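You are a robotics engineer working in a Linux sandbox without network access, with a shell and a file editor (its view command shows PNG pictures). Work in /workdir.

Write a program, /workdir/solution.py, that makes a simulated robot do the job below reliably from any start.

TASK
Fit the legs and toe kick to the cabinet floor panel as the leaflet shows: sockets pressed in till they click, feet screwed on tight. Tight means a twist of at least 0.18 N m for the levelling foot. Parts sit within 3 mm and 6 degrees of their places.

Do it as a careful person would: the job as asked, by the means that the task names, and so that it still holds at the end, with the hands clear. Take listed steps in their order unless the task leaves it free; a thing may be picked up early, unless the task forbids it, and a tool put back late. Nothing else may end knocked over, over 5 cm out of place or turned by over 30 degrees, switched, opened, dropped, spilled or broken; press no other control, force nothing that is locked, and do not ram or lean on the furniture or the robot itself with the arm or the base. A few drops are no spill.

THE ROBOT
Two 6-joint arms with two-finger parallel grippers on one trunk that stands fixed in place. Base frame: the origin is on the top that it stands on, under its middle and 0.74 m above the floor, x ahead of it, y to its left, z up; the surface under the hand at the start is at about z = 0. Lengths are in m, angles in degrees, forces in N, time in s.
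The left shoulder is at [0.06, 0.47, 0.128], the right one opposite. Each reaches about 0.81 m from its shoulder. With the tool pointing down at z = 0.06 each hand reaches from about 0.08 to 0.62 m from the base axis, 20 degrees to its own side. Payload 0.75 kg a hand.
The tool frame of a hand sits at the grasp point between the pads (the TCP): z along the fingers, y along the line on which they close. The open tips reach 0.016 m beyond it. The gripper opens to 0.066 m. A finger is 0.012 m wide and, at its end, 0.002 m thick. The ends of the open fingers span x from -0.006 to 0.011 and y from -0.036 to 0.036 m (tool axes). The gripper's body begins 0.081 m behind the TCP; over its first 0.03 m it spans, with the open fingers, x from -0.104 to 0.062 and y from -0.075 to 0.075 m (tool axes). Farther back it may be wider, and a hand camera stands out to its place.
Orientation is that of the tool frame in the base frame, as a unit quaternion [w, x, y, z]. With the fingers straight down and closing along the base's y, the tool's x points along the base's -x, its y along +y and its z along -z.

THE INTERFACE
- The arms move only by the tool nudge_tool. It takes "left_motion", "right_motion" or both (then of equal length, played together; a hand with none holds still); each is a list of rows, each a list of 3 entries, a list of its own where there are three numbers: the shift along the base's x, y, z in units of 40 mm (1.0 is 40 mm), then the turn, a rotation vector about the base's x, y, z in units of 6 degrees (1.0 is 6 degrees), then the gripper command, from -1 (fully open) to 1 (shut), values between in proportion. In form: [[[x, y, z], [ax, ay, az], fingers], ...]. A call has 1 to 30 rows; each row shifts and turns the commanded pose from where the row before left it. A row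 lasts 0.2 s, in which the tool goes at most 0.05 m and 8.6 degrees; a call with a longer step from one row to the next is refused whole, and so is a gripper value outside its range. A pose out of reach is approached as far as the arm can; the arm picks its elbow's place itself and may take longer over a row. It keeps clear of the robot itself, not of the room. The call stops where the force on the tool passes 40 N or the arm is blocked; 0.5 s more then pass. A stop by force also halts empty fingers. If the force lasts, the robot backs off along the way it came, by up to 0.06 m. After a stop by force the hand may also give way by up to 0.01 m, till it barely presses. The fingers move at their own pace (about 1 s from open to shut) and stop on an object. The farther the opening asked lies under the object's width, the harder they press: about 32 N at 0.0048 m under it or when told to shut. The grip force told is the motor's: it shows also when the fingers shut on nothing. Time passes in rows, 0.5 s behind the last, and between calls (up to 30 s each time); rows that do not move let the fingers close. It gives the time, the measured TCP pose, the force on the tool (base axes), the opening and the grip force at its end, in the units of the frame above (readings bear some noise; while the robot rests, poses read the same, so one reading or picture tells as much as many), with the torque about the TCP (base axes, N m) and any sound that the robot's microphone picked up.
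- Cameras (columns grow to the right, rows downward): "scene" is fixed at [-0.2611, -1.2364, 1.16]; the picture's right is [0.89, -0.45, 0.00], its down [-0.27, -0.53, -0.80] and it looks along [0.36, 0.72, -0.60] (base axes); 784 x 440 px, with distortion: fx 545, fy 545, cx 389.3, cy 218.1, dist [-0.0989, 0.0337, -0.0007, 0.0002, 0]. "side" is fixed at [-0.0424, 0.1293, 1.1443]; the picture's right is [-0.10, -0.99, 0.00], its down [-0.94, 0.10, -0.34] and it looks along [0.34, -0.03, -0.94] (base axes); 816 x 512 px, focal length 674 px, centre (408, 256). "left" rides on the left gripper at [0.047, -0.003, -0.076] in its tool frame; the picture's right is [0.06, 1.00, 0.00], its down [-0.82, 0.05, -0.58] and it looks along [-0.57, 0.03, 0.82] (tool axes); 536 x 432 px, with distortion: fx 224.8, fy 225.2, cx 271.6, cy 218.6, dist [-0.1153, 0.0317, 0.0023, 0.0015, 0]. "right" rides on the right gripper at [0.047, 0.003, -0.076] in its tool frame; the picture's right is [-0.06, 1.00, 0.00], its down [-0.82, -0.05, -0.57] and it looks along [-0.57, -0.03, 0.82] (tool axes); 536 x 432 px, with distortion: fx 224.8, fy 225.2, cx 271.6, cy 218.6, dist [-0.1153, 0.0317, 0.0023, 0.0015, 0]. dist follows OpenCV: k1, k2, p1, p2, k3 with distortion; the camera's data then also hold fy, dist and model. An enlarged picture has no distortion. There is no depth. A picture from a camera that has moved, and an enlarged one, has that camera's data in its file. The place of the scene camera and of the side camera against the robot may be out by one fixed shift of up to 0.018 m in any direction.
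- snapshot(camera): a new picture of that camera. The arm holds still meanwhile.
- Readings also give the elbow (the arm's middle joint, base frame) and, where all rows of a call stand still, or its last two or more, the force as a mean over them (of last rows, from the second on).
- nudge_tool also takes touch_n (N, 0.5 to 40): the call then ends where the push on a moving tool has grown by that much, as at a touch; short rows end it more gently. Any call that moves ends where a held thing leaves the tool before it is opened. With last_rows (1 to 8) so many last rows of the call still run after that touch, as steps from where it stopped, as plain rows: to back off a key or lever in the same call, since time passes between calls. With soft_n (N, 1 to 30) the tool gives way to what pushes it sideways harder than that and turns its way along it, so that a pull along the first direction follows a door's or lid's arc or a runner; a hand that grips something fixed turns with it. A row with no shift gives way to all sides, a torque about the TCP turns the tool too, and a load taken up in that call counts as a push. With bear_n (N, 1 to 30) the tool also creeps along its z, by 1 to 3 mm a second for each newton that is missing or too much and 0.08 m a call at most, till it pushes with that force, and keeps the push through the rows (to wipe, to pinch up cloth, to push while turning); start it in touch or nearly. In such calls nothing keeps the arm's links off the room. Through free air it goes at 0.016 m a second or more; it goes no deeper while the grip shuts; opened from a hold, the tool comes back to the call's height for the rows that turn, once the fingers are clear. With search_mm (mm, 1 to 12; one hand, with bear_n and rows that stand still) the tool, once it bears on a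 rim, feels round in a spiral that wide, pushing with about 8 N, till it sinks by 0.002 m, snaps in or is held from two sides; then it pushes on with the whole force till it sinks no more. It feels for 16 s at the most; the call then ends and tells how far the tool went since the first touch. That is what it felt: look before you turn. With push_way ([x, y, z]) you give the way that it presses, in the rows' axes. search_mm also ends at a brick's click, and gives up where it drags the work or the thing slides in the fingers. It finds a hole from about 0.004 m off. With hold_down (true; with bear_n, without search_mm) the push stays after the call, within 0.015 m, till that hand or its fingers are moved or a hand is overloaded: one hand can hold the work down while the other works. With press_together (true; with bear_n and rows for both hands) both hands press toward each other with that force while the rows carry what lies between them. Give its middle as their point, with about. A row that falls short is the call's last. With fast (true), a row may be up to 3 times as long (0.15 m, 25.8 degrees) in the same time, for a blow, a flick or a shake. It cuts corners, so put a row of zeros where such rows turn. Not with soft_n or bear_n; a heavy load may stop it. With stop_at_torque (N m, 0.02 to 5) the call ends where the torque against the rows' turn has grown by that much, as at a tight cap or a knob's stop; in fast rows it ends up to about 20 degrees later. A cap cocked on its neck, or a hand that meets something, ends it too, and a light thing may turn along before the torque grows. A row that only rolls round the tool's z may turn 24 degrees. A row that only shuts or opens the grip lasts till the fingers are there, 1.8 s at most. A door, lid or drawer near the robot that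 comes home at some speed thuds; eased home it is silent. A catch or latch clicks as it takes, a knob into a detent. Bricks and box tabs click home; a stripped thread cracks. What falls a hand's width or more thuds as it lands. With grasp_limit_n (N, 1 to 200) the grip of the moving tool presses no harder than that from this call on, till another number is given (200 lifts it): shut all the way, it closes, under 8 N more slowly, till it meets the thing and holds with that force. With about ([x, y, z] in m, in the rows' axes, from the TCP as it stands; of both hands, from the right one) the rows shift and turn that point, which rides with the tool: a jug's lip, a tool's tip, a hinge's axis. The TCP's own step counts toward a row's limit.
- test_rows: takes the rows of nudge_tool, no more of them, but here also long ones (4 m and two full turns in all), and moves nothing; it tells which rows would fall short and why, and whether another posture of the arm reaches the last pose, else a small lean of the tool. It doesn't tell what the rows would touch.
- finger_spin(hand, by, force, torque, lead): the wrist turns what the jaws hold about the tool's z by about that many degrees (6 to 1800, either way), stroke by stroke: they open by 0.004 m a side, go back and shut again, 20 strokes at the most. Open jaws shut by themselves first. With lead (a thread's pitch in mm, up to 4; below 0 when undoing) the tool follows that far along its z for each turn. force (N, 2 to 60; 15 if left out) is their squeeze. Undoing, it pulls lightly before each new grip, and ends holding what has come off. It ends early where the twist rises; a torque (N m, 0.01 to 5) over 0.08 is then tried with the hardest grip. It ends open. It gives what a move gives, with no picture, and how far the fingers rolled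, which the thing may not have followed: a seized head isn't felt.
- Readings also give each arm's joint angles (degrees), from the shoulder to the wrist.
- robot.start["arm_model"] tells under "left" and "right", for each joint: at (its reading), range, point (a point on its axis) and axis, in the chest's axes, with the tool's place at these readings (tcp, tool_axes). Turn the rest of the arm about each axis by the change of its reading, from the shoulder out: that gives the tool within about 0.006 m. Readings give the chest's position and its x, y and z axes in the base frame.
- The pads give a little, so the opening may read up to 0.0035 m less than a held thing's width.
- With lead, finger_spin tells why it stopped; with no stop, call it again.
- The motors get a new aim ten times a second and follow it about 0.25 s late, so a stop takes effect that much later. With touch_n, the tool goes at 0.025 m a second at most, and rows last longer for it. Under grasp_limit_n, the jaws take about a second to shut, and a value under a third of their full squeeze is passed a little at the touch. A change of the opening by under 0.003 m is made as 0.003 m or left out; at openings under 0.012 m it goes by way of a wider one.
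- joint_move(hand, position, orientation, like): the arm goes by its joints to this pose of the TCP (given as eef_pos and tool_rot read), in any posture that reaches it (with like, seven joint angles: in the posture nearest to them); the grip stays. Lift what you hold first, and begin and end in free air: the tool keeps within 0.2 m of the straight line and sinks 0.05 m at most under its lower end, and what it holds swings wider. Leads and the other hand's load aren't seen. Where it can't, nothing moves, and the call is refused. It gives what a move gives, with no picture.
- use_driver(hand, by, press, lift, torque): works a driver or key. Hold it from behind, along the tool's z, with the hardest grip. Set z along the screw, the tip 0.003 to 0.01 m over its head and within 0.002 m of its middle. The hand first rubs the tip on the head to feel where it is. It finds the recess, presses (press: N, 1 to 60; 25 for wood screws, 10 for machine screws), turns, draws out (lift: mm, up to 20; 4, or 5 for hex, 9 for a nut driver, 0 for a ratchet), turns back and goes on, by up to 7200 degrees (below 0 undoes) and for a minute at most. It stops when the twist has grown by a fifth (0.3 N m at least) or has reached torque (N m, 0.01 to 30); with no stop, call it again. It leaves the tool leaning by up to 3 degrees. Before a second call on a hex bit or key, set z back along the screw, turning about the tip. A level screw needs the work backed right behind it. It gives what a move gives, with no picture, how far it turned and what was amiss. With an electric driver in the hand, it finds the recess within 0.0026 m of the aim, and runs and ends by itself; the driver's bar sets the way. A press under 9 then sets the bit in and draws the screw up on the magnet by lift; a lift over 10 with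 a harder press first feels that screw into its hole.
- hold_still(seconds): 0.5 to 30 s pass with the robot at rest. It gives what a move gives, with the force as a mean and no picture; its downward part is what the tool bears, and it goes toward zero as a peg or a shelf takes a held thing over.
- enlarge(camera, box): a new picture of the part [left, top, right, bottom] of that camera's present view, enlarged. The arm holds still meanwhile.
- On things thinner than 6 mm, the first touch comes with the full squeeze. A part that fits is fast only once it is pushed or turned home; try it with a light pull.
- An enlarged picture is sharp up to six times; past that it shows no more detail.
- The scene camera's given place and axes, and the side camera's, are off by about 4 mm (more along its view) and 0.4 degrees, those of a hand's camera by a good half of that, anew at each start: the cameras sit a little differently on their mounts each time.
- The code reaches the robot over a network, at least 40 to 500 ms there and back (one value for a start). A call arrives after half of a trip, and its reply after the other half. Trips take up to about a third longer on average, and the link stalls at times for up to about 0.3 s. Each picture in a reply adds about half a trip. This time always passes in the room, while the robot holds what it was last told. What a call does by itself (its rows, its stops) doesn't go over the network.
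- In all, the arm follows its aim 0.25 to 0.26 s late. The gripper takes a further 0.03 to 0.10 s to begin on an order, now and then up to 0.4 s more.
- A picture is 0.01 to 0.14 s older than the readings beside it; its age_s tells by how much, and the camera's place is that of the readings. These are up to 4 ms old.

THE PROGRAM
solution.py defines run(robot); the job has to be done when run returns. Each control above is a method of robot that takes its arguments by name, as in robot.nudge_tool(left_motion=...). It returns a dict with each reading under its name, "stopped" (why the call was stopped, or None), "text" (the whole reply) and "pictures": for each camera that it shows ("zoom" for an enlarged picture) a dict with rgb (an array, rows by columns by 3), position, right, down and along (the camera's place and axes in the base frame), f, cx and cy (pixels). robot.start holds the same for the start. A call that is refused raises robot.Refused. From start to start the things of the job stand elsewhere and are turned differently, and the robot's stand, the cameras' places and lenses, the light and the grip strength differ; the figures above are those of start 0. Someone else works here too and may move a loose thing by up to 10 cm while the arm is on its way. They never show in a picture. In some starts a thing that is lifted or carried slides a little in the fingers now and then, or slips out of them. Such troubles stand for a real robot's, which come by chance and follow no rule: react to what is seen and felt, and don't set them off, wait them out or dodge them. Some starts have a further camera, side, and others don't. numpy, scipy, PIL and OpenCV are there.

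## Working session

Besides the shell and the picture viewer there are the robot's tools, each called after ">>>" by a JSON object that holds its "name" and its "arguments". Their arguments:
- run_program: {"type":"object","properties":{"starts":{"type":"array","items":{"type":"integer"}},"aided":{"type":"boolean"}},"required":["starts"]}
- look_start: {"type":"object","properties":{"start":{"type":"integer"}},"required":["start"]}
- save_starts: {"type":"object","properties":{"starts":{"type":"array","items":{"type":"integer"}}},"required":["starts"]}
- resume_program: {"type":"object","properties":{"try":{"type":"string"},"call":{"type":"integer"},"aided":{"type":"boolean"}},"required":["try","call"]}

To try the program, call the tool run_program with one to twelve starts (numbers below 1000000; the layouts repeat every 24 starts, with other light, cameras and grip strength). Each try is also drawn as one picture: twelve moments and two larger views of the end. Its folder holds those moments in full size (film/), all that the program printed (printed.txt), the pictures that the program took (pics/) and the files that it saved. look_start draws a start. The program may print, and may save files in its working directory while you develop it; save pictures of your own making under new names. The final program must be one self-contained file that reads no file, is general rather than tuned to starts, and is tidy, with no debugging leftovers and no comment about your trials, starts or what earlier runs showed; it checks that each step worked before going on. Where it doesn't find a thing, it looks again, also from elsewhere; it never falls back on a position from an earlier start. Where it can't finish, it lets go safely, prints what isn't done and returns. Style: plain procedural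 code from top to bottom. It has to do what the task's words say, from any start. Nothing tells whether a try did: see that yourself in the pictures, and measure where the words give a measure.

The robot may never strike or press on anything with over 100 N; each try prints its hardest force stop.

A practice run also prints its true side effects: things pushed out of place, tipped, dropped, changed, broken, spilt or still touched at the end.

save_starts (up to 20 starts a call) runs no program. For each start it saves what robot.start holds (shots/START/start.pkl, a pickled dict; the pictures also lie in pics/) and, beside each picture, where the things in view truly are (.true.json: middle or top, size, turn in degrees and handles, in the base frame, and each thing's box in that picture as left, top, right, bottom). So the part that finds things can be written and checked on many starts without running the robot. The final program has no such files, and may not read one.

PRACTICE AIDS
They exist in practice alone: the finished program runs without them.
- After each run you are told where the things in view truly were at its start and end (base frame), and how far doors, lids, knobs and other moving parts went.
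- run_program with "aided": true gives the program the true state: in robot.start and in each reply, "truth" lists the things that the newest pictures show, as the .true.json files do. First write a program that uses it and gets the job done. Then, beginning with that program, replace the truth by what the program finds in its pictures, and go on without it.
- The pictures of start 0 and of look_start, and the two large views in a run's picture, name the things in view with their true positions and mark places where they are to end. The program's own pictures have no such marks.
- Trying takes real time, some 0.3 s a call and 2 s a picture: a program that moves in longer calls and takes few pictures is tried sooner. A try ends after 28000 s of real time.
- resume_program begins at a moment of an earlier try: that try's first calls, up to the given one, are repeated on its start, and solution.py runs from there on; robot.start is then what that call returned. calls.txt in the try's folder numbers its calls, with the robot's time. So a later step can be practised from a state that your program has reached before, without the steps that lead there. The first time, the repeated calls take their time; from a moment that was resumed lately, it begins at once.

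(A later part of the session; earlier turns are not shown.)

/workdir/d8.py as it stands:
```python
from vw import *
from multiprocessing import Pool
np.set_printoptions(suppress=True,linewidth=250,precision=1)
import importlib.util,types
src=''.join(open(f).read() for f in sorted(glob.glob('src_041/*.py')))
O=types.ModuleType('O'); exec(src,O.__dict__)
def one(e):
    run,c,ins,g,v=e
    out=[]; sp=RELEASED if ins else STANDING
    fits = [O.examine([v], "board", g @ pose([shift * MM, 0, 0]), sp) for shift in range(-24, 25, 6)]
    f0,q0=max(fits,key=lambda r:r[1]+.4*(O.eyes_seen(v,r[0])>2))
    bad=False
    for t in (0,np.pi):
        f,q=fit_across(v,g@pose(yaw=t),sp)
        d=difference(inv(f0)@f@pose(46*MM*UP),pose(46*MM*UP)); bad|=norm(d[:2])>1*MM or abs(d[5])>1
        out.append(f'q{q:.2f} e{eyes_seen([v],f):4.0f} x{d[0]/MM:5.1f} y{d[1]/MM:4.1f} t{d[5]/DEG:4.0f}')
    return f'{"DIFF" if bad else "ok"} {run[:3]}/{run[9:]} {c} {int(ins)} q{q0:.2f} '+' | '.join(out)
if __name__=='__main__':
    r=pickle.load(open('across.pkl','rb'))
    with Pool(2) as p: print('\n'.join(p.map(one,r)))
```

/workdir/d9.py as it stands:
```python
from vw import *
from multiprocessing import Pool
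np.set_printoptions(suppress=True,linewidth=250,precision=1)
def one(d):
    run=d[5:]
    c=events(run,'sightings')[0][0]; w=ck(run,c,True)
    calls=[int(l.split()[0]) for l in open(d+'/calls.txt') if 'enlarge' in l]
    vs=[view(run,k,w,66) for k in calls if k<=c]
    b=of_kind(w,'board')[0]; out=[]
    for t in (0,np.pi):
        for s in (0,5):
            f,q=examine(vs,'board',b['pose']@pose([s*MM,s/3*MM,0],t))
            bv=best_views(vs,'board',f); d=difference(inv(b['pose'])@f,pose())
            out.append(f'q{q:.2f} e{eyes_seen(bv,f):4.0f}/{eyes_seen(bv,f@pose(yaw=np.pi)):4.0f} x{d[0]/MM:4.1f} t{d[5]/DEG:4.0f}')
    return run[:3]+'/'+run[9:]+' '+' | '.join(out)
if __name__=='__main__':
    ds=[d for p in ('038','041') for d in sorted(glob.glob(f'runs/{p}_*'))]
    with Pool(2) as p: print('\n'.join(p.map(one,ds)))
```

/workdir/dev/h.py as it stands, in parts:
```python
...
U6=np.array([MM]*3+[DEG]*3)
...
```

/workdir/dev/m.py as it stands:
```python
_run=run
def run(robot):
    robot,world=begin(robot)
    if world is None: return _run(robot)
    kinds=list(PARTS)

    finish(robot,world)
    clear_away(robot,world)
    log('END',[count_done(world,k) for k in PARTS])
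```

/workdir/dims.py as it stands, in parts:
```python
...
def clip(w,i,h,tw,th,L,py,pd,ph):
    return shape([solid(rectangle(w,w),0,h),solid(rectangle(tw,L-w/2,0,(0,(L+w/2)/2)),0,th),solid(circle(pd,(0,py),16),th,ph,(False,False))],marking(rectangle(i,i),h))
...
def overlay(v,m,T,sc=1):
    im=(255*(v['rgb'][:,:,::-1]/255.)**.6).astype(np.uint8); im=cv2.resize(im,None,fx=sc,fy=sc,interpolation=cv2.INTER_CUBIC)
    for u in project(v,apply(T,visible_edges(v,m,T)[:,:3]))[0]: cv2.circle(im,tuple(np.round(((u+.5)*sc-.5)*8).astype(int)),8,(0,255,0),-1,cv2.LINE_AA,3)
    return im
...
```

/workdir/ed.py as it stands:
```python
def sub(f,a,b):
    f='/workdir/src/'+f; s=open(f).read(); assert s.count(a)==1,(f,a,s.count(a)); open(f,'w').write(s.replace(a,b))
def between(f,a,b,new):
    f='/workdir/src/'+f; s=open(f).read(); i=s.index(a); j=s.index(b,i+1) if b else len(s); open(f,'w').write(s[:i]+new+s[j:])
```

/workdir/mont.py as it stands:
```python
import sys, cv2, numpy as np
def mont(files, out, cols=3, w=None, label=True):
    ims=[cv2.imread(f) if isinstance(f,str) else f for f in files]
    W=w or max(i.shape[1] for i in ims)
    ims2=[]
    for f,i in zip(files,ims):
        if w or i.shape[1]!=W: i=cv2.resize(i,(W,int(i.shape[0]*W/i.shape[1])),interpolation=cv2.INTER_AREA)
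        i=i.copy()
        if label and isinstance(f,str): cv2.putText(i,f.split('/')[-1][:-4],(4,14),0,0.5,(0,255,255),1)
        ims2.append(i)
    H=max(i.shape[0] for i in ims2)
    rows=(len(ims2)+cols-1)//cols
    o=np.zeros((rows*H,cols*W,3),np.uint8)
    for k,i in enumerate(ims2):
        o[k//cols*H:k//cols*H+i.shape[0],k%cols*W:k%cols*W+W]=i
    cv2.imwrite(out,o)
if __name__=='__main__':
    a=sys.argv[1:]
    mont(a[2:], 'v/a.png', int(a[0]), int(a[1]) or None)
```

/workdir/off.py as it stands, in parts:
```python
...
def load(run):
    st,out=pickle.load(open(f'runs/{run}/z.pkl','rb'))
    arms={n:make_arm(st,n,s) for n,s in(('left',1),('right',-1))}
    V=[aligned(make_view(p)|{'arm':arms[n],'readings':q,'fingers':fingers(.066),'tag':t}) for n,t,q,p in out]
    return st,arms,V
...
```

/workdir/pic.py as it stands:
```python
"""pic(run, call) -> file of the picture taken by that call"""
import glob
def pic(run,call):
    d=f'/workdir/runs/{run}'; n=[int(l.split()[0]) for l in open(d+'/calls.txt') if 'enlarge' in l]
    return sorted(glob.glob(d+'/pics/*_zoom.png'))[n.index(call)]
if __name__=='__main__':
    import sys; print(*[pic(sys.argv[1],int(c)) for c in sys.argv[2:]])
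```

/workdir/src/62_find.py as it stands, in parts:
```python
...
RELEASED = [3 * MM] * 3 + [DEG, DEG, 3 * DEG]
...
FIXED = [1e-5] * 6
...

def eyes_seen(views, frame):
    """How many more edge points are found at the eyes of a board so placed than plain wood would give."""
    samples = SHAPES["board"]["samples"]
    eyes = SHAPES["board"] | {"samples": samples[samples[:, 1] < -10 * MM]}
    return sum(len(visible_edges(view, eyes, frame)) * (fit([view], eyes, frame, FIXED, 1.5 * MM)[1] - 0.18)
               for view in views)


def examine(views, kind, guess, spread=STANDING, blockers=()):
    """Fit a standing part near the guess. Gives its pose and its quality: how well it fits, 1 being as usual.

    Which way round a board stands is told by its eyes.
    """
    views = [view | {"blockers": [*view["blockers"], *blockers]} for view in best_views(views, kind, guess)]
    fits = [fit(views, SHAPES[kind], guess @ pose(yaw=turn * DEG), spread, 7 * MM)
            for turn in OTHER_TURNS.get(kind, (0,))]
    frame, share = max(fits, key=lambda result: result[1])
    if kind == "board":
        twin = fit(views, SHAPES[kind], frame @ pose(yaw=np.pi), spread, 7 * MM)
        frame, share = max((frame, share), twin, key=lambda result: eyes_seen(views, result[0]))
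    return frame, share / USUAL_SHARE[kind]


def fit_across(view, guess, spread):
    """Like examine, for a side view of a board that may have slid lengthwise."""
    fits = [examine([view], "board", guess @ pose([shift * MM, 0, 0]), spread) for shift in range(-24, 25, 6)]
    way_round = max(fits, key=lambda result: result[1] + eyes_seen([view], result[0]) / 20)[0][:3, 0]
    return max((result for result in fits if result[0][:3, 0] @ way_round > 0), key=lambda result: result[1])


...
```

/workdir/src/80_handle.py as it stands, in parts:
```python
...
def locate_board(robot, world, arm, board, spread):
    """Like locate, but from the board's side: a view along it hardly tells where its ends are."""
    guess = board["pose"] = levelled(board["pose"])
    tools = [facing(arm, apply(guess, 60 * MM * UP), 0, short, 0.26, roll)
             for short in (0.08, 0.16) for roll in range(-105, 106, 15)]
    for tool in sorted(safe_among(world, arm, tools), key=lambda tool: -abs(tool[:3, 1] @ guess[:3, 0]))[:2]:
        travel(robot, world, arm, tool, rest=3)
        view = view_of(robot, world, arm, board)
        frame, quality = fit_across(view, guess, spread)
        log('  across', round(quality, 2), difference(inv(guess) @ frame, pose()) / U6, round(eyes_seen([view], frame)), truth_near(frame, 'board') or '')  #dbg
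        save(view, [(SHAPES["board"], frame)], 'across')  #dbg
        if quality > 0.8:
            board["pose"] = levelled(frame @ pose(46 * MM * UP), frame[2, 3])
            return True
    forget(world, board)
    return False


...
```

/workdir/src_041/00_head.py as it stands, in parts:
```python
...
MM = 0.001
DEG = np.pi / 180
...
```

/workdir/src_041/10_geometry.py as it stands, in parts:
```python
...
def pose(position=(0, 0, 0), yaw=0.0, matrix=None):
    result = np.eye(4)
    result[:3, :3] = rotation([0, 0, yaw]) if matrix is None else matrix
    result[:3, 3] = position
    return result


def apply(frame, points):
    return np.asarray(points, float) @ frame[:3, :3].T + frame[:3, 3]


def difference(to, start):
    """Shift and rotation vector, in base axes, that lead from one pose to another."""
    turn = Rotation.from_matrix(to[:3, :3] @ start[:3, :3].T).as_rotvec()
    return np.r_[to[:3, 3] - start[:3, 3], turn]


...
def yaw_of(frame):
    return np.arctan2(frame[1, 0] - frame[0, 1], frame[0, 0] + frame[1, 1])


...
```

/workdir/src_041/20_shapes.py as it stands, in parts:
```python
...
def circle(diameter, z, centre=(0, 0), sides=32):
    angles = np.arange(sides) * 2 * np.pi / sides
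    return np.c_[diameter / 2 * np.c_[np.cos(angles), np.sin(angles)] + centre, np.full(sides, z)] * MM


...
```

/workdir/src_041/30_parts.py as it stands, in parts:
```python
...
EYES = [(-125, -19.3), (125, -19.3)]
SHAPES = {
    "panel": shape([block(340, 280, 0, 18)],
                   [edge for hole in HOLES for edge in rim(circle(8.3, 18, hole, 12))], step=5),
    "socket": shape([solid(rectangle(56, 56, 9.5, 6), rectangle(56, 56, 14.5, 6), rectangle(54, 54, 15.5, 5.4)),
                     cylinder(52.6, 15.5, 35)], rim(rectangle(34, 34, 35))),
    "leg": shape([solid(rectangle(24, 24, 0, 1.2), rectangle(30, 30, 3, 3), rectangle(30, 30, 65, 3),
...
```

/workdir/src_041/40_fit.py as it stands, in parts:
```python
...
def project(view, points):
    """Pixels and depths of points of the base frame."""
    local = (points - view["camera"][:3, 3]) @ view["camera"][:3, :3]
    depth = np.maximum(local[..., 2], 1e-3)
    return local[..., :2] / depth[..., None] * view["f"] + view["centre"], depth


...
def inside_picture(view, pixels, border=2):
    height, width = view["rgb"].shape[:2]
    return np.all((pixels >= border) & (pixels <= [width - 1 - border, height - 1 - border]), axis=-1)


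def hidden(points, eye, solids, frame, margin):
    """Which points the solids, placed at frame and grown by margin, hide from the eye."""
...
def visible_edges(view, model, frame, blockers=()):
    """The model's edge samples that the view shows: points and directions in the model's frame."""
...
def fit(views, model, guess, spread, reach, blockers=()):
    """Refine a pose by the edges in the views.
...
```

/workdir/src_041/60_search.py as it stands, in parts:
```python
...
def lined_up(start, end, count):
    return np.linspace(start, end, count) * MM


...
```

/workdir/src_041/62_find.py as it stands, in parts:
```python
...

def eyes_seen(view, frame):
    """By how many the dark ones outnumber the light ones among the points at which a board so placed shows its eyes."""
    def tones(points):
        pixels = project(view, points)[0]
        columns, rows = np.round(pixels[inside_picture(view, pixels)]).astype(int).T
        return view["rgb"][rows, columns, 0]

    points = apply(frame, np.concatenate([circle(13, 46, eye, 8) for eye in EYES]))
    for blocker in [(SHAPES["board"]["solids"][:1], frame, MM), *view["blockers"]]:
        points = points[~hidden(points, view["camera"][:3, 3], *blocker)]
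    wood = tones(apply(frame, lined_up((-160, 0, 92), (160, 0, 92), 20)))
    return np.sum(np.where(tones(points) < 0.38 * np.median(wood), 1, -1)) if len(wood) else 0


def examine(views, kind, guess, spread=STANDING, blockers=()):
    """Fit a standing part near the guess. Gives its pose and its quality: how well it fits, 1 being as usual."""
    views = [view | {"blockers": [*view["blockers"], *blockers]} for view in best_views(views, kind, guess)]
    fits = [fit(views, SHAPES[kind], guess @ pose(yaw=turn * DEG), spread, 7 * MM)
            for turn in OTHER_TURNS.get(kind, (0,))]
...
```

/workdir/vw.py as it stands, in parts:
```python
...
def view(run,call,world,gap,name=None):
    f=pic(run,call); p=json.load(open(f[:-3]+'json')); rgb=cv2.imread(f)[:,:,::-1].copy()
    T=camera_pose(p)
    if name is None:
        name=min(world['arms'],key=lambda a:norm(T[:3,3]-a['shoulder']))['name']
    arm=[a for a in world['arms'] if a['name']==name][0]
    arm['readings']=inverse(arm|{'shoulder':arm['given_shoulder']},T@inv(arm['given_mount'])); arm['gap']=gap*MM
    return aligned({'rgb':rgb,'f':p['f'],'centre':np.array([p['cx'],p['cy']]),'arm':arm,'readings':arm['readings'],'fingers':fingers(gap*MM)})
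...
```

```bash
cd /workdir && grep -E 'lost|failed|dropped|sweep|no plan|crept|  call|centre board|held \[' runs/041_*/log.txt | grep -v 'in held' | grep -v snap | sed 's/runs.041_start//; s/.log.txt//' | cut -c1-200 | head -90
```

```text
120:[117 256] lost socket [ 0.49  0.37 -0.  ]
120:[236 479]   crept [-0.01  0.04 -0.81 -0.14  0.16 -0.03]
120:[366 734]   crept [ 0.18  0.18 -2.33 -0.21 -0.15  0.04]
120:[472 951]   call nudge_tool {'stop_at_torque': 0.25} | stopped in row 21 (left hand): the torque grew by the amount asked; the commanded pose is now the measured one
120:[527 1072]   call nudge_tool {'stop_at_torque': 0.25} | stopped in row 20 (left hand): the torque grew by the amount asked; the commanded pose is now the measured one
120:[620 1300]   call nudge_tool {'stop_at_torque': 0.25} | stopped in row 29 (right hand): the torque grew by the amount asked; the commanded pose is now the measured one
120:[629 1318]   call nudge_tool {'stop_at_torque': 0.25} | stopped in row 3 (right hand): the torque grew by the amount asked; the commanded pose is now the measured one
120:[708 1513]   call nudge_tool {'stop_at_torque': 0.25} | stopped in row 21 (left hand): the torque grew by the amount asked; the commanded pose is now the measured one
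120:[734 1558] centre board 0 [-0.5   0.03  2.   -0.02  0.06  0.1 ] None None
122:[116 229]   crept [-0.26 -0.53  1.11 -0.06 -0.14  0.11]
122:[364 606]   crept [ 0.09 -0.6   0.63 -0.07 -0.1   0.13]
122:[509 887]   call nudge_tool {'stop_at_torque': 0.25} | stopped in row 20 (right hand): the torque grew by the amount asked; the commanded pose is now the measured one
122:[576 1022]   call nudge_tool {'stop_at_torque': 0.25} | stopped in row 20 (left hand): the torque grew by the amount asked; the commanded pose is now the measured one
122:[585 1036] lost foot [ 0.29 -0.41  0.  ]
122:[669 1243]   call nudge_tool {'stop_at_torque': 0.25} | stopped in row 29 (right hand): the torque grew by the amount asked; the commanded pose is now the measured one
122:[766 1475]   call nudge_tool {'stop_at_torque': 0.25} | stopped in row 29 (left hand): the torque grew by the amount asked; the commanded pose is now the measured one
122:[776 1493]   call nudge_tool {'stop_at_torque': 0.25} | stopped in row 3 (left hand): the torque grew by the amount asked; the commanded pose is now the measured one
122:[779 1497]   call nudge_tool {'stop_at_torque': 0.25} | stopped in row 3 (left hand): the torque grew by the amount asked; the commanded pose is now the measured one
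122:[782 1501]   call nudge_tool {'stop_at_torque': 0.25} | stopped in row 2 (left hand): the torque grew by the amount asked; the commanded pose is now the measured one
122:[813 1564] centre board 0 [-0.68  1.2  -0.1   0.08  0.11  0.02] None None
123:[541 973]   call nudge_tool {'stop_at_torque': 0.25} | stopped in row 21 (right hand): the torque grew by the amount asked; the commanded pose is now the measured one
123:[593 1080]   call nudge_tool {'stop_at_torque': 0.25} | stopped in row 20 (right hand): the torque grew by the amount asked; the commanded pose is now the measured one
123:[639 1155]   crept [ 0.25  0.03  1.26 -0.05 -0.05  0.  ]
123:[661 1225]   call nudge_tool {'stop_at_torque': 0.25} | stopped in row 20 (left hand): the torque grew by the amount asked; the commanded pose is now the measured one
123:[736 1379]   call nudge_tool {'stop_at_torque': 0.25} | stopped in row 21 (left hand): the torque grew by the amount asked; the commanded pose is now the measured one
123:[763 1422] centre board 0 [ 1.47  0.11  1.47  0.02 -0.18  0.03] None None
124:[11 26]   crept [ 0.05  0.1  -0.84  0.16 -0.   -0.01]
124:[53 120]   crept [ 0.41  0.63 -0.31  0.08 -0.11 -0.11]
124:[102 221]   crept [ 0.31 -0.02 -1.18 -0.07  0.06 -0.1 ]
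124:[145 292]   crept [ 0.12 -0.19 -1.34 -0.2   0.05 -0.11]
124:[181 351]   crept [ 0.01  0.11 -1.08  0.09  0.02  0.03]
124:[189 368]   crept [ 0.3   0.16 -0.74 -0.11  0.04 -0.11]
124:[257 460]   crept [ 0.15  0.48  0.91  0.2  -0.04 -0.12]
124:[283 495]   call nudge_tool {} | stops so far: 1, the hardest at 40 N stopped in row 3 (right hand): the force on the tool passed its limit at 40 N (the readings are from after the stop); the comm
124:[357 601]   crept [-0.47 -0.2  -0.67  0.04  0.02 -0.06]
124:[477 827]   call nudge_tool {'stop_at_torque': 0.25} | stops so far: 1, the hardest at 40 N stopped in row 21 (right hand): the torque grew by the amount asked; the commanded pose is now the measu
124:[530 940]   call nudge_tool {'stop_at_torque': 0.25} | stops so far: 1, the hardest at 40 N stopped in row 20 (left hand): the torque grew by the amount asked; the commanded pose is now the measur
124:[585 1052]   call nudge_tool {'stop_at_torque': 0.25} | stops so far: 1, the hardest at 40 N stopped in row 21 (right hand): the torque grew by the amount asked; the commanded pose is now the meas
124:[668 1252]   call nudge_tool {'stop_at_torque': 0.25} | stops so far: 1, the hardest at 40 N stopped in row 29 (right hand): the torque grew by the amount asked; the commanded pose is now the meas
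124:[679 1271]   call nudge_tool {'stop_at_torque': 0.25} | stops so far: 1, the hardest at 40 N stopped in row 3 (right hand): the torque grew by the amount asked; the commanded pose is now the measu
124:[709 1326] centre board 0 [ 0.6  -0.44 -0.44  0.16  0.07  0.23] None None
125:[324 585]   crept [-0.11 -0.07 -0.86  0.09  0.08  0.02]
125:[471 858]   call nudge_tool {'stop_at_torque': 0.25} | stopped in row 19 (right hand): the torque grew by the amount asked; the commanded pose is now the measured one
125:[525 972]   call nudge_tool {'stop_at_torque': 0.25} | stopped in row 21 (right hand): the torque grew by the amount asked; the commanded pose is now the measured one
125:[602 1130]   call nudge_tool {'stop_at_torque': 0.25} | stopped in row 21 (left hand): the torque grew by the amount asked; the commanded pose is now the measured one
125:[678 1292]   call nudge_tool {'stop_at_torque': 0.25} | stopped in row 21 (left hand): the torque grew by the amount asked; the commanded pose is now the measured one
125:[704 1332] centre board 0 [ 0.16 -0.26  1.12  0.01  0.16  0.2 ] None None
128:[171 348]   crept [ 0.44  0.63  0.24  0.1  -0.08  0.01]
128:[448 867]   call nudge_tool {'stop_at_torque': 0.25} | stopped in row 21 (right hand): the torque grew by the amount asked; the commanded pose is now the measured one
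128:[501 987]   call nudge_tool {'stop_at_torque': 0.25} | stopped in row 20 (right hand): the torque grew by the amount asked; the commanded pose is now the measured one
128:[507 994]   crept [ 0.48  0.61  0.44  0.13 -0.05 -0.07]
128:[550 1084]   crept [-0.14 -0.36 -0.72  0.15  0.11  0.09]
128:[575 1162]   call nudge_tool {'stop_at_torque': 0.25} | stopped in row 20 (left hand): the torque grew by the amount asked; the commanded pose is now the measured one
128:[592 1199]   crept [ 0.7   0.38  0.09  0.06 -0.06 -0.03]
128:[597 1205]   crept [ 0.64  0.45  0.63  0.13 -0.07 -0.03]
128:[600 1217]   crept [-0.15  0.22 -0.92  0.18  0.02  0.06]
128:[645 1327]   call nudge_tool {'stop_at_torque': 0.25} | stopped in row 21 (left hand): the torque grew by the amount asked; the commanded pose is now the measured one
128:[671 1372] centre board 0 [-0.99  0.41  0.86 -0.1   0.16 -0.38] None None
129:[147 312]   crept [ 0.74  0.15  0.27 -0.06 -0.   -0.02]
129:[264 516] lost leg [ 0.21 -0.47  0.  ]
129:[275 552] lost leg [ 0.21 -0.47  0.  ]
129:[287 595] lost leg [ 0.21 -0.47  0.  ]
129:[439 910]   crept [ 0.75 -0.22  0.16 -0.06 -0.05 -0.01]
129:[508 1060]   call nudge_tool {'stop_at_torque': 0.25} | stopped in row 20 (right hand): the torque grew by the amount asked; the commanded pose is now the measured one
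129:[540 1111]   crept [ 0.85 -0.   -0.05 -0.06 -0.09  0.1 ]
129:[562 1181]   call nudge_tool {'stop_at_torque': 0.25} | stopped in row 20 (right hand): the torque grew by the amount asked; the commanded pose is now the measured one
129:[628 1336]   call nudge_tool {'stop_at_torque': 0.25} | stopped in row 21 (left hand): the torque grew by the amount asked; the commanded pose is now the measured one
129:[651 1386]   crept [ 0.33  0.46 -0.75  0.01 -0.07 -0.01]
129:[694 1499]   call nudge_tool {'stop_at_torque': 0.25} | stopped in row 21 (left hand): the torque grew by the amount asked; the commanded pose is now the measured one
129:[719 1537] centre board 0 [ 0.3  -0.42  0.53  0.    0.18 -0.21] None None
130:[112 244] lost socket [ 0.51  0.4  -0.  ]
130:[147 312] lost socket [ 0.21  0.44 -0.  ]
130:[253 515]   crept [ 0.08 -0.87 -0.64 -0.07  0.   -0.03]
130:[498 980]   call nudge_tool {'stop_at_torque': 0.25} | stopped in row 19 (left hand): the torque grew by the amount asked; the commanded pose is now the measured one
130:[576 1159]   call nudge_tool {'stop_at_torque': 0.25} | stopped in row 20 (left hand): the torque grew by the amount asked; the commanded pose is now the measured one
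130:[659 1340]   call nudge_tool {'stop_at_torque': 0.25} | stopped in row 21 (left hand): the torque grew by the amount asked; the commanded pose is now the measured one
130:[758 1582]   call nudge_tool {'stop_at_torque': 0.25} | stopped in row 15 (left hand): the torque grew by the amount asked; the commanded pose is now the measured one
130:[787 1627] centre board 0 [-0.09  0.5  -0.7  -0.09  0.06 -0.1 ] None None
133:[85 243]   crept [-0.62  0.55 -0.78  0.01  0.19 -0.06]
133:[87 250] sweep again
133:[286 632]   crept [ 0.05  0.39 -0.81  0.02  0.08 -0.01]
133:[398 824]   crept [-1.01  0.15 -1.15 -0.06  0.25 -0.09]
133:[530 1087]   call nudge_tool {'stop_at_torque': 0.25} | stopped in row 21 (right hand): the torque grew by the amount asked; the commanded pose is now the measured one
133:[584 1208]   call nudge_tool {'stop_at_torque': 0.25} | stopped in row 21 (right hand): the torque grew by the amount asked; the commanded pose is now the measured one
133:[644 1347]   call nudge_tool {'stop_at_torque': 0.25} | stopped in row 21 (left hand): the torque grew by the amount asked; the commanded pose is now the measured one
133:[716 1511]   call nudge_tool {'stop_at_torque': 0.25} | stopped in row 21 (left hand): the torque grew by the amount asked; the commanded pose is now the measured one
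133:[744 1566] centre board 0 [ 0.22 -0.01 -2.74  0.02  0.21 -0.68] None None
135:[22 50]   crept [ 0.16 -0.76 -0.26 -0.05 -0.03 -0.02]
135:[57 125]   crept [-0.2   0.78 -0.02 -0.06  0.04 -0.01]
135:[64 150] lost socket [ 0.14  0.26 -0.  ]
```

```bash
cd /workdir && cat > e.py <<'EOF'
from ed import *
sub('62_find.py','''    way_round = max(fits, key=lambda result: result[1] + eyes_seen([view], result[0]) / 20)[0][:3, 0]
    return max((result for result in fits if result[0][:3, 0] @ way_round > 0), key=lambda result: result[1])
''','''    return max(fits, key=lambda result: result[1] + min(eyes_seen([view], result[0]), 10) / 25)
''')
EOF
python e.py && python build.py dev/h.py dev/m.py && OMP_NUM_THREADS=1 python d8.py > d8.txt; grep DIFF d8.txt; python lg.py 041_start124 268 292 | cut -c1-220;  python lg.py 041_start129 255 310 'in held' | cut -c1-200
```

```text
DIFF 038/105 832 1 q1.33 q1.33 e  12 x -0.0 y 0.0 t  -0 | q1.22 e  19 x  4.2 y-2.2 t  -0
DIFF 038/106 886 1 q1.05 q1.05 e  10 x -0.0 y-0.0 t   0 | q1.15 e   8 x -1.4 y 0.9 t   0
DIFF 038/113 701 1 q1.27 q1.27 e   8 x  0.0 y 0.0 t   0 | q1.20 e  16 x  5.5 y-2.0 t   0
DIFF 038/115 358 1 q1.25 q1.25 e  16 x  0.0 y-0.0 t  -0 | q1.21 e   8 x  1.0 y-0.4 t   0
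DIFF 038/116 772 1 q1.34 q1.34 e  10 x  0.0 y-0.0 t   0 | q1.24 e  24 x -4.9 y-1.8 t  -0
DIFF 041/123 759 1 q1.27 q1.17 e  16 x  6.1 y-1.6 t   0 | q1.17 e  16 x  6.3 y-1.8 t   0
DIFF 041/124 408 0 q1.16 q1.14 e   3 x -6.1 y 1.0 t   0 | q1.15 e   3 x -6.1 y 1.0 t   0
DIFF 041/129 715 1 q1.25 q1.25 e  14 x  0.0 y 0.0 t   0 | q1.19 e  21 x  3.4 y-1.9 t  -0
DIFF 041/135 698 1 q1.33 q1.33 e  15 x -0.0 y 0.0 t   0 | q1.26 e  11 x  0.9 y-0.4 t   0
DIFF 041/142 499 0 q1.05 q0.92 e  27 x-42.4 y-0.4 t-180 | q0.92 e  26 x-42.4 y-0.4 t-180
DIFF 041/142 503 0 q1.14 q1.01 e   6 x-40.3 y 0.0 t-180 | q1.01 e   6 x-40.3 y-0.1 t-180
DIFF 041/142 505 0 q1.08 q0.97 e  13 x  1.3 y 0.4 t-180 | q0.96 e   6 x  1.4 y-0.0 t-180
[268 477] load leg 0.7 [1.1 -0.5 0 -0.2 -0.2 0] 0.7
[269 477] panel False 1.1 0.9 [0.1 -0.1 0 0. 0 0]
[270 479] settle [0.3 -0.2 -0.7] [-0.1 0 -0.2] [-0.2 0.5 0.3 0 0 0.2]
[270 479] checkpoint over
[272 481] in far [-0.2 1.0 19.3 0.2 0 0] [3.1 2.9 3.4] [0 0.4 0 -0.1 0.4 0] 3.0
[273 483] in near [0 0.6 17.9 0.2 -0.1 0] [2.7 3.0 3.4] [0. 0.8 -0.2 -0.3 0.8 0] 3.0
[274 484] in near [-0.8 1.0 16.7 0.2 0 0.1] [-1. -0.4 2.1] [0 0.9 -0.1 -0.4 0.7 0.1] 3.0
[275 485] in near [-0.9 0.3 13.5 -0.2 0.1 0.2] [-2.4 -2.1 1.6] [-0.1 0.9 0 -0.5 0.8 0.2] 3.0
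[276 486] in held [-0.2 0.7 6.5 0 0 -0.1] [0.7 0.9 3.8] [-0.1 0.6 0.2 0 0 0] 6.3
[277 488] in held [0 0.8 5.2 0.1 0 0] [2.7 2.7 12.9] [0 0.9 0.6 -0.1 -0.6 0] 6.3
[278 489] in held [0 1.0 5.3 0.2 -0.1 0] [1.0 1.2 14.4] [0 1.7 0.7 -0.1 0.2 0] 6.3
[279 490] in held [0 0.9 5.1 0.2 -0.1 0] [-1.7 -2.2 18.2] [0 2.4 0.6 -0.1 0.4 0.] 6.3
[280 492] in held [-0.1 0.6 4.9 0.1 0 -0.1] [-8.2 -8.4 21.] [0 3.0 0.8 -0.1 0.1 0] 6.3
[281 493] in held [0 0.4 4.8 0 0 0] [-5.7 -6.0 27.] [0.1 3.6 1.1 0 0 0] 6.3
[282 494] in held [-0.2 0 4.4 0 0 0] [-8.3 -8.7 30.5] [0.1 4.1 1.4 0 0 0] 6.3
[283 495] call nudge_tool {} | stops so far: 1, the hardest at 40 N stopped in row 3 (right hand): the force on the tool passed its limit at 40 N (the readings are from after the stop); the commanded pose is now the meas
[283 495] in held [-0.4 0 4.6 -0.1 0 0] [-1.1 -1.5 37.8] [0. 0. 0. 0. 0. 0.] 6.3
[284 497] inserted leg True False 4.6 misses 0 force 35
[287 500] left leg 0.7 [0 0.3 -3.6 -0.3 -0.1 -0.2] 0.7
[288 500] panel True 1.0 0.8 [-0.3 -0.2 0 0 0 -0.]
[288 500] seated leg 3 False [0 0.5 0.9 0 0 -0.2] None
[288 500] checkpoint loop
[290 503] seen leg 0.7 [0 0.3 -0.1 -0.1 0 -0.1] 0.7
[291 505] settle [-0.6 0.7 -0.1] [0.1 0 0] [0.3 0.5 0.3 0 0 0.1]
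[292 506] gap 28.9 [0.1 -0.4 -0.3 -0.1 0 0]
[256 501] inserted leg True True -0.4 misses 0 force 11
[259 505] left leg 0.7 [0.2 -0.2 0 -0.1 -0.1 -0.1] 0.7
[260 505] panel True 1.0 0.7 [0.3 0 0.2 0 0 0]
[260 505] seated leg 2 True [-0.5 0.3 -0.6 0 0 -0.4] None
[260 505] checkpoint loop
[260 505] plan leg 8.6 3.2 right 0 0 [0.2 -0.4 0.] [0.1 0 0.]
[262 513] seen leg 0.7 [-0.4 0.2 0.5 0 -0.1 -0.2] 0.7
[263 515] settle [0 -0.4 -9.3] [0 0.1 -0.2] [-0.3 0.5 0.3 0 0 -0.2]
[264 516] settle [0.1 -0.5 -9.0] [0 0.1 -0.1] [-0.3 0.5 0.3 0 0 -0.2]
[264 516] lost leg [0.2 -0.4 0.]
[264 516] look again at [0.2 -0.4 0.]
[271 538] found [('leg', np.float64(0.9), [0.2, -0.4, 0]), ('leg', np.float64(0.1), [0.3, 0, 0])] missing []
[271 538] checkpoint loop
[271 538] plan leg 8.6 6.7 right 8 0 [0.2 -0.4 0.] [0.1 0 0.]
[273 549] seen leg 0.6 [0 0.1 0.7 0 0 0.6] 0.6
[274 551] settle [0.3 0 -13.0] [-0.2 0 0.4] [0.3 0.5 0.3 0 0 0.2]
[274 551] short: ["right hand out of reach, approached as far as the arm can: row 4 (row 4: the arm would meet the robot's body; short by 0 m and 0 degrees)"]
[275 552] settle [0.4 0 -12.9] [-0.2 0 0.4] [0.3 0.5 0.3 0 0 0.2]
[275 552] short: ["right hand out of reach, approached as far as the arm can: row 1 (row 1: the arm would meet the robot's body; short by 0 m and 0 degrees)"]
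[275 552] lost leg [0.2 -0.4 0.]
[275 552] look again at [0.2 -0.4 0.]
[282 574] found [('leg', np.float64(1.0), [0.2, -0.4, 0]), ('leg', np.float64(0.2), [0.1, -0.5, 0]), ('leg', np.float64(0.1), [0.3, 0, 0])] missing []
[282 574] checkpoint loop
[282 574] plan leg 8.7 7.2 right 8 0 [0.2 -0.4 -0.] [0.1 0 0.]
[285 592] seen leg 0.7 [0.5 -0.5 1.0 -0.1 -0.1 0.1] 0.7
[286 594] settle [0 -0.1 -8.5] [-0.1 0 -0.3] [0 0.5 0.3 0 0 0.2]
[287 595] settle [0.1 0 -8.4] [-0.1 0 -0.3] [0.3 0.5 0.3 0 0 0.2]
[287 595] lost leg [0.2 -0.4 0.]
[287 595] look again at [0.2 -0.4 0.]
[295 618] found [('leg', np.float64(1.0), [0.2, -0.4, 0]), ('leg', np.float64(0.2), [0.1, -0.5, 0]), ('leg', np.float64(0.1), [0.3, 0, 0])] missing []
[295 618] checkpoint loop
[295 618] plan leg 8.7 8.1 right 0 5 [0.2 -0.4 -0.] [0.2 0 0]
[297 633] seen leg 0.7 [0.8 0.1 1.2 0 -0.1 0.5] 0.7
[298 635] settle [0.8 0.2 0.6] [0 0.1 -0.3] [0.3 0.5 0.3 0 0 0.1]
[299 637] gap 24.1 [-1.1 0 -1.1 0 0 0.4]
[302 646] load leg 0.7 [-0.6 -0.2 0 0 -0.2 0.1] 0.7
[303 648] settle [0 -0.3 -0.7] [-0.1 0 0] [-0.2 0.5 0.3 0. 0 0.1]
[304 649] down [0 -0.2 0 0 0.1 -0.2]
[307 653] left leg 0.6 [0.4 0.4 -0.2 0 -0.2 0.1] 0.6
[307 653] checkpoint loop
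[307 653] plan leg 0 0 left 0 0 [0.2 0. 0] [0.3 0 0]
[310 664] seen leg 0.7 [0.6 -0.6 0 0 -0.2 -0.1] 0.7
```

```bash
cd /workdir && cat > e.py <<'EOF'
from ed import *
between('62_find.py','def eyes_seen','def examine','''def eyes_seen(view, frame):
    """How well a board's eyes show where this pose has them, by their edges and their dark tone; 0 if hidden."""
    def tones(points):
        pixels = project(view, points)[0]
        columns, rows = np.round(pixels[inside_picture(view, pixels)]).astype(int).T
        return view["rgb"][rows, columns, 0]

    board = SHAPES["board"]
    eyes = board | {"samples": board["samples"][board["samples"][:, 1] < -10 * MM]}
    edges = len(visible_edges(view, eyes, frame)) * (fit([view], eyes, frame, FIXED, 1.5 * MM)[1] - 0.18)
    points = apply(frame, np.concatenate([circle(13, 46, eye, 8) for eye in EYES]))
    for blocker in [(board["solids"][:1], frame, MM), *view["blockers"]]:
        points = points[~hidden(points, view["camera"][:3, 3], *blocker)]
    wood = tones(apply(frame, lined_up((-160, 0, 92), (160, 0, 92), 20)))
    return edges + np.sum(np.clip(4.5 - 10.0 * tones(points) / np.median(wood), -1, 1)) if len(wood) else edges


''')
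sub('62_find.py','key=lambda result: eyes_seen(views, result[0]))','key=lambda result: sum(eyes_seen(v, result[0]) for v in views))')
sub('62_find.py','min(eyes_seen([view], result[0]), 10) / 25','np.clip(eyes_seen(view, result[0]) - 4, 0, 4) / 10')
sub('80_handle.py','eyes_seen([view], frame)','eyes_seen(view, frame)')
EOF
python e.py && python build.py dev/h.py dev/m.py && sed -i 's/eyes_seen(\[v\],f)/eyes_seen(v,f)/' d8.py && sed -i 's/eyes_seen(bv,f)/sum(eyes_seen(x,f) for x in bv)/; s/eyes_seen(bv,f@pose(yaw=np.pi))/sum(eyes_seen(x,f@pose(yaw=np.pi)) for x in bv)/' d9.py && OMP_NUM_THREADS=1 python d8.py > d8.txt; grep DIFF d8.txt; echo;  grep -E ' e +[1-9] ' d8.txt; OMP_NUM_THREADS=1 python d9.py | cut -c1-150
```

```text
DIFF 038/105 832 1 q1.33 q1.33 e  17 x -0.0 y 0.0 t  -0 | q1.31 e  10 x -1.1 y-0.6 t  -0
DIFF 038/106 886 1 q1.05 q1.05 e  15 x -0.0 y-0.0 t   0 | q1.15 e  13 x -1.4 y 0.9 t   0
DIFF 038/115 358 1 q1.25 q1.25 e  23 x  0.0 y-0.0 t  -0 | q1.21 e  16 x  1.0 y-0.4 t   0
DIFF 038/116 772 1 q1.34 q1.34 e  13 x  0.0 y-0.0 t   0 | q1.32 e  11 x  1.0 y-0.1 t   0
DIFF 041/123 759 1 q1.27 q1.17 e  21 x  6.1 y-1.6 t   0 | q1.17 e  21 x  6.3 y-1.8 t   0
DIFF 041/129 715 1 q1.25 q1.25 e  19 x  0.0 y 0.0 t   0 | q1.19 e  26 x  3.4 y-1.9 t  -0
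DIFF 041/135 698 1 q1.33 q1.33 e  19 x -0.0 y 0.0 t   0 | q1.26 e  15 x  0.9 y-0.4 t   0
DIFF 041/142 499 0 q1.05 q0.92 e  36 x-42.4 y-0.4 t-180 | q0.92 e  35 x-42.4 y-0.4 t-180
DIFF 041/142 503 0 q1.14 q1.01 e   8 x-40.3 y 0.0 t-180 | q1.01 e   8 x-40.3 y-0.1 t-180
DIFF 041/142 505 0 q1.08 q0.97 e  16 x  1.3 y 0.4 t-180 | q0.96 e  10 x  1.4 y-0.0 t-180

ok 038/115 674 1 q0.85 q0.85 e   8 x  0.0 y-0.0 t  -0 | q0.86 e   8 x  0.1 y-0.1 t   0
ok 041/128 371 0 q1.38 q1.38 e   3 x -0.0 y-0.0 t  -0 | q1.38 e   4 x  0.0 y-0.0 t   0
DIFF 041/142 503 0 q1.14 q1.01 e   8 x-40.3 y 0.0 t-180 | q1.01 e   8 x-40.3 y-0.1 t-180
038/105 q1.25 e  17/ -65 x 0.1 t   0 | q1.25 e  16/ -66 x 0.1 t   0 | q1.21 e  18/ -66 x 0.2 t  -0 | q1.21 e  18/ -66 x 0.2 t  -0
038/106 q1.16 e 115/ -12 x-0.1 t   0 | q1.14 e 116/ -12 x 0.0 t   0 | q1.28 e  73/ -12 x-0.1 t   0 | q1.29 e  74/ -12 x 0.0 t   0
038/107 q1.16 e  42/ -16 x 0.0 t   0 | q1.17 e  43/ -16 x 0.1 t   0 | q1.16 e  40/ -17 x-0.0 t   0 | q1.16 e  43/ -17 x 0.0 t   0
038/108 q1.12 e  86/  -4 x 0.1 t   0 | q1.21 e  82/  -4 x-0.2 t   0 | q1.28 e  73/  -4 x-0.5 t  -0 | q1.28 e  73/  -4 x-0.5 t  -0
038/110 q1.22 e 104/   0 x-0.0 t   0 | q1.23 e 103/   0 x 0.0 t   0 | q1.26 e 107/  -0 x-0.1 t   0 | q1.26 e 107/  -0 x-0.1 t   0
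038/113 q1.36 e  60/ -11 x-0.1 t   0 | q1.32 e  54/ -11 x 1.4 t  -0 | q1.31 e  65/ -10 x-0.5 t  -0 | q1.31 e  65/ -10 x-0.5 t  -0
038/114 q1.14 e  37/ -13 x-0.2 t  -0 | q1.14 e  35/ -12 x 0.1 t  -0 | q1.12 e  37/ -13 x-0.1 t  -0 | q1.12 e  36/ -12 x 0.1 t  -0
038/115 q1.03 e  31/  -6 x 0.5 t   0 | q1.00 e  15/  -6 x 3.6 t   0 | q1.01 e  27/  -6 x 0.7 t   0 | q1.04 e  -2/ -11 x 6.7 t-180
038/116 q1.24 e  49/  -7 x-0.2 t  -0 | q1.24 e  49/  -7 x-0.0 t   0 | q1.31 e  49/  -7 x-0.6 t  -0 | q1.31 e  49/  -7 x-0.6 t  -0
038/117 q1.35 e  39/ -13 x-0.0 t   0 | q1.37 e  43/ -13 x 0.1 t  -0 | q1.29 e  43/ -11 x 0.7 t  -0 | q1.29 e  43/ -12 x 0.7 t  -0
038/97 q1.21 e  57/  -1 x 0.0 t  -0 | q1.21 e  58/  -1 x 0.1 t   0 | q1.27 e  57/  -1 x-0.0 t  -0 | q1.27 e  57/  -1 x-0.0 t   0
038/98 q1.12 e  43/  -1 x 0.1 t  -0 | q1.12 e  43/  -1 x 0.1 t  -0 | q1.25 e  46/  -1 x-0.3 t  -0 | q1.25 e  46/  -1 x-0.3 t  -0
041/120 q1.37 e  99/   1 x-0.9 t   0 | q1.38 e 102/   2 x-0.8 t   0 | q1.38 e 101/   1 x-0.9 t   0 | q1.23 e  21/   1 x 4.7 t   0
041/122 q1.22 e 103/ -12 x-1.2 t  -0 | q1.22 e 105/ -11 x-1.1 t  -0 | q1.28 e 103/  -7 x-1.2 t   0 | q1.28 e 103/  -7 x-1.2 t   0
041/123 q1.31 e  61/  -4 x-1.0 t  -0 | q1.18 e  31/  -1 x 3.6 t  -0 | q1.32 e  64/  -4 x-1.4 t   0 | q1.32 e  65/  -4 x-1.4 t   0
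041/124 q1.14 e  82/ -10 x 1.5 t  -0 | q1.17 e  89/  -6 x 1.3 t  -0 | q1.25 e  84/ -10 x 1.6 t  -0 | q1.24 e  84/ -10 x 1.6 t  -0
041/125 q1.27 e  61/  -4 x-0.2 t   0 | q1.27 e  59/  -4 x-0.1 t   0 | q1.32 e  61/  -3 x-0.3 t  -0 | q1.32 e  61/  -3 x-0.3 t  -0
041/128 q1.33 e  29/ -20 x 0.3 t   0 | q1.33 e  27/ -19 x 0.6 t  -0 | q1.33 e  29/ -19 x 0.3 t   0 | q1.33 e  29/ -19 x 0.3 t   0
041/129 q1.39 e  28/ -67 x-1.0 t  -0 | q1.39 e  29/ -67 x-1.0 t  -0 | q1.30 e  27/ -66 x-0.7 t  -0 | q1.30 e  26/ -66 x-0.7 t  -0
041/130 q1.26 e  42/  -7 x-1.1 t  -0 | q1.26 e  42/  -7 x-1.0 t  -0 | q1.33 e  42/  -7 x-1.1 t  -0 | q1.27 e   2/  -4 x 7.5 t   0
041/133 q1.25 e 121/  -7 x-1.1 t  -0 | q1.25 e 119/  -7 x-1.1 t  -0 | q1.22 e 120/  -7 x-1.3 t  -0 | q1.22 e 119/  -7 x-1.3 t  -0
041/135 q1.14 e  42/   0 x 1.2 t  -0 | q1.13 e  39/   0 x 1.5 t  -0 | q1.24 e  39/   0 x 0.7 t   0 | q1.24 e  39/   0 x 0.7 t   0
041/136 q1.20 e  43/ -11 x 1.2 t  -0 | q1.20 e  43/ -11 x 1.3 t   0 | q1.20 e  42/ -11 x 1.2 t  -0 | q1.20 e  42/ -14 x 1.3 t   0
041/142 q1.23 e  46/  -1 x 0.7 t   0 | q1.23 e  46/  -1 x 0.8 t   0 | q1.32 e  46/  -2 x 0.2 t  -0 | q1.31 e  46/  -2 x 0.2 t  -0
```

```bash
cd /workdir && cat > d10.py <<'EOF'
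from vw import *
from mont import mont
np.set_printoptions(suppress=True,linewidth=250,precision=1)
r=pickle.load(open('across.pkl','rb'))
run,c,ins,g,v=[e for e in r if e[0]=='041_start123' and e[1]==759][0]
ims=[]
for s in range(-24,25,6):
    f0,q0=fit([v],SHAPES['board'],g@pose([s*MM,0,0]),RELEASED,7*MM)
    f,q=examine([v],'board',g@pose([s*MM,0,0]),RELEASED)
    print(s,round(q0/.62,2),round(eyes_seen(v,f0),1),difference(inv(g)@f0,pose())/U6,'|',round(q,2),round(eyes_seen(v,f),1),round(yaw_of(inv(g)@f)/DEG))
    if s in(-6,0,6): ims.append(overlay(v,[(SHAPES['board'],f0,(0,255,0),v['blockers'])],2)[200:600])
cv2.imwrite('v/a.png',np.vstack(ims))
EOF
python d10.py
```

```text
-24 0.9 -9.2 [-24.1   0.1   1.4  -0.1  -0.1  -0.1] | 1.19 0.0 180
-18 0.95 -7.1 [-17.    0.2   1.   -0.1  -0.2  -0.1] | 1.2 0.0 180
-12 0.97 -7.8 [-13.4  -0.2   2.   -0.    0.   -0. ] | 1.2 0.0 180
-6 1.0 -8.4 [-7.1 -0.2  2.  -0.  -0.  -0.1] | 1.21 0.0 180
0 1.27 5.0 [-0.2  1.1 -1.5 -0.4 -0.5 -0.3] | 1.27 5.0 0
6 1.17 21.3 [ 5.4 -0.1  1.9 -0.   0.  -0. ] | 1.17 21.3 0
12 1.02 3.2 [10.2 -0.2  2.2  0.   0.1 -0. ] | 1.02 3.2 0
18 0.96 2.4 [18.4 -0.1  1.8 -0.  -0.1 -0.1] | 0.96 2.4 0
24 0.93 2.1 [24.2 -0.2  2.  -0.  -0.  -0.1] | 0.93 2.1 0
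```

View /workdir/v/a.png

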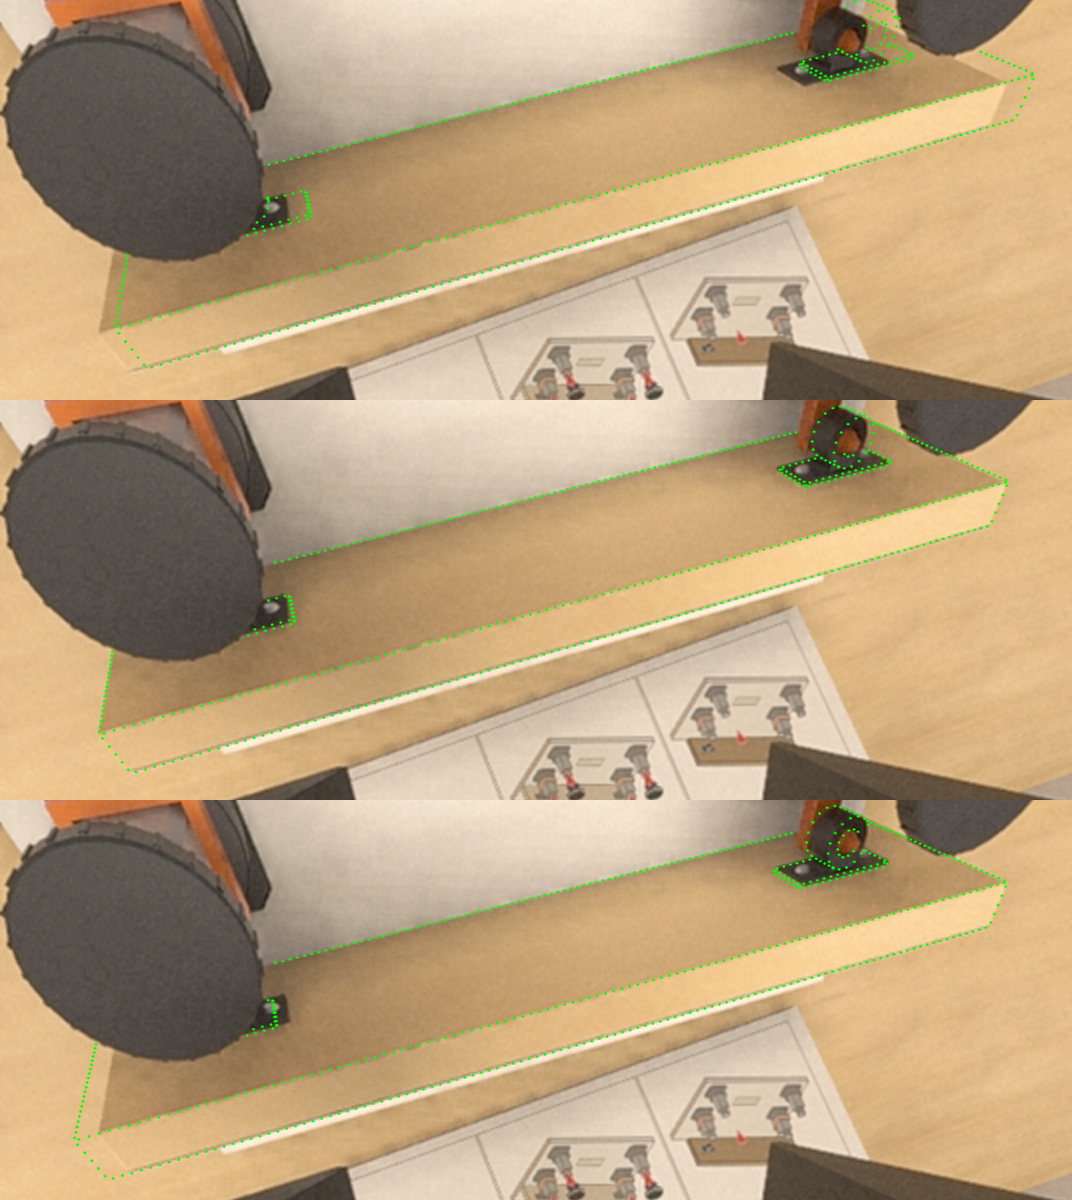

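```bash
cd /workdir && cat > e.py <<'EOF'
from ed import *
sub('62_find.py','np.clip(eyes_seen(view, result[0]) - 4, 0, 4) / 10','0.4 * (eyes_seen(view, result[0]) > 3.5)')
sub('62_find.py','''FIXED, 1.5 * MM)[1] - 0.18)''','''FIXED, 2 * MM)[1] - 0.2)''')
EOF
python e.py && python build.py dev/h.py dev/m.py && OMP_NUM_THREADS=1 python d8.py > d8.txt; grep DIFF d8.txt; echo;  grep -E ' e +[1-9] ' d8.txt; OMP_NUM_THREADS=1 python d9.py | grep -E 't *-?1[78]'; python d10.py
```

```text
DIFF 038/105 832 1 q1.33 q1.33 e  16 x -0.0 y 0.0 t  -0 | q1.31 e   9 x -1.1 y-0.6 t  -0
DIFF 038/106 886 1 q1.05 q1.05 e  14 x -0.0 y-0.0 t   0 | q1.15 e  12 x -1.4 y 0.9 t   0
DIFF 038/115 358 1 q1.25 q1.25 e  22 x  0.0 y-0.0 t  -0 | q1.21 e  15 x  1.0 y-0.4 t   0
DIFF 038/116 772 1 q1.34 q1.34 e  13 x  0.0 y-0.0 t   0 | q1.32 e  10 x  1.0 y-0.1 t   0
DIFF 041/129 715 1 q1.25 q1.25 e  18 x  0.0 y 0.0 t   0 | q1.19 e  25 x  3.4 y-1.9 t  -0
DIFF 041/135 698 1 q1.33 q1.33 e  18 x -0.0 y 0.0 t   0 | q1.26 e  15 x  0.9 y-0.4 t   0
DIFF 041/142 499 0 q1.05 q0.92 e  35 x-42.4 y-0.4 t-180 | q0.92 e  33 x-42.4 y-0.4 t-180
DIFF 041/142 503 0 q1.14 q1.01 e   7 x-40.3 y 0.0 t-180 | q1.01 e   7 x-40.3 y-0.1 t-180
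DIFF 041/142 505 0 q1.08 q0.99 e   4 x 12.7 y 0.3 t-180 | q0.99 e   4 x 10.8 y-0.0 t-180

DIFF 038/105 832 1 q1.33 q1.33 e  16 x -0.0 y 0.0 t  -0 | q1.31 e   9 x -1.1 y-0.6 t  -0
ok 038/115 674 1 q0.85 q0.85 e   7 x  0.0 y-0.0 t  -0 | q0.86 e   7 x  0.1 y-0.1 t   0
ok 041/123 759 1 q1.27 q1.27 e   4 x  0.0 y 0.0 t  -0 | q1.29 e   5 x  0.0 y 0.1 t  -0
ok 041/128 371 0 q1.38 q1.38 e   3 x -0.0 y-0.0 t  -0 | q1.38 e   3 x  0.0 y-0.0 t   0
DIFF 041/142 503 0 q1.14 q1.01 e   7 x-40.3 y 0.0 t-180 | q1.01 e   7 x-40.3 y-0.1 t-180
DIFF 041/142 505 0 q1.08 q0.99 e   4 x 12.7 y 0.3 t-180 | q0.99 e   4 x 10.8 y-0.0 t-180
038/115 q1.03 e  29/  -7 x 0.5 t   0 | q1.00 e  13/  -7 x 3.6 t   0 | q1.01 e  25/  -7 x 0.7 t   0 | q1.04 e  -3/ -13 x 6.7 t-180
-24 0.9 -10.4 [-24.1   0.1   1.4  -0.1  -0.1  -0.1] | 1.19 0.0 180
-18 0.95 -8.2 [-17.    0.2   1.   -0.1  -0.2  -0.1] | 1.2 0.0 180
-12 0.97 -8.8 [-13.4  -0.2   2.   -0.    0.   -0. ] | 1.2 0.0 180
-6 1.0 -9.2 [-7.1 -0.2  2.  -0.  -0.  -0.1] | 1.21 0.0 180
0 1.27 4.2 [-0.2  1.1 -1.5 -0.4 -0.5 -0.3] | 1.27 4.2 0
6 1.17 20.5 [ 5.4 -0.1  1.9 -0.   0.  -0. ] | 1.17 20.5 0
12 1.02 2.3 [10.2 -0.2  2.2  0.   0.1 -0. ] | 1.02 2.3 0
18 0.96 1.5 [18.4 -0.1  1.8 -0.  -0.1 -0.1] | 0.96 1.5 0
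24 0.93 1.2 [24.2 -0.2  2.  -0.  -0.  -0.1] | 0.93 1.2 0
```

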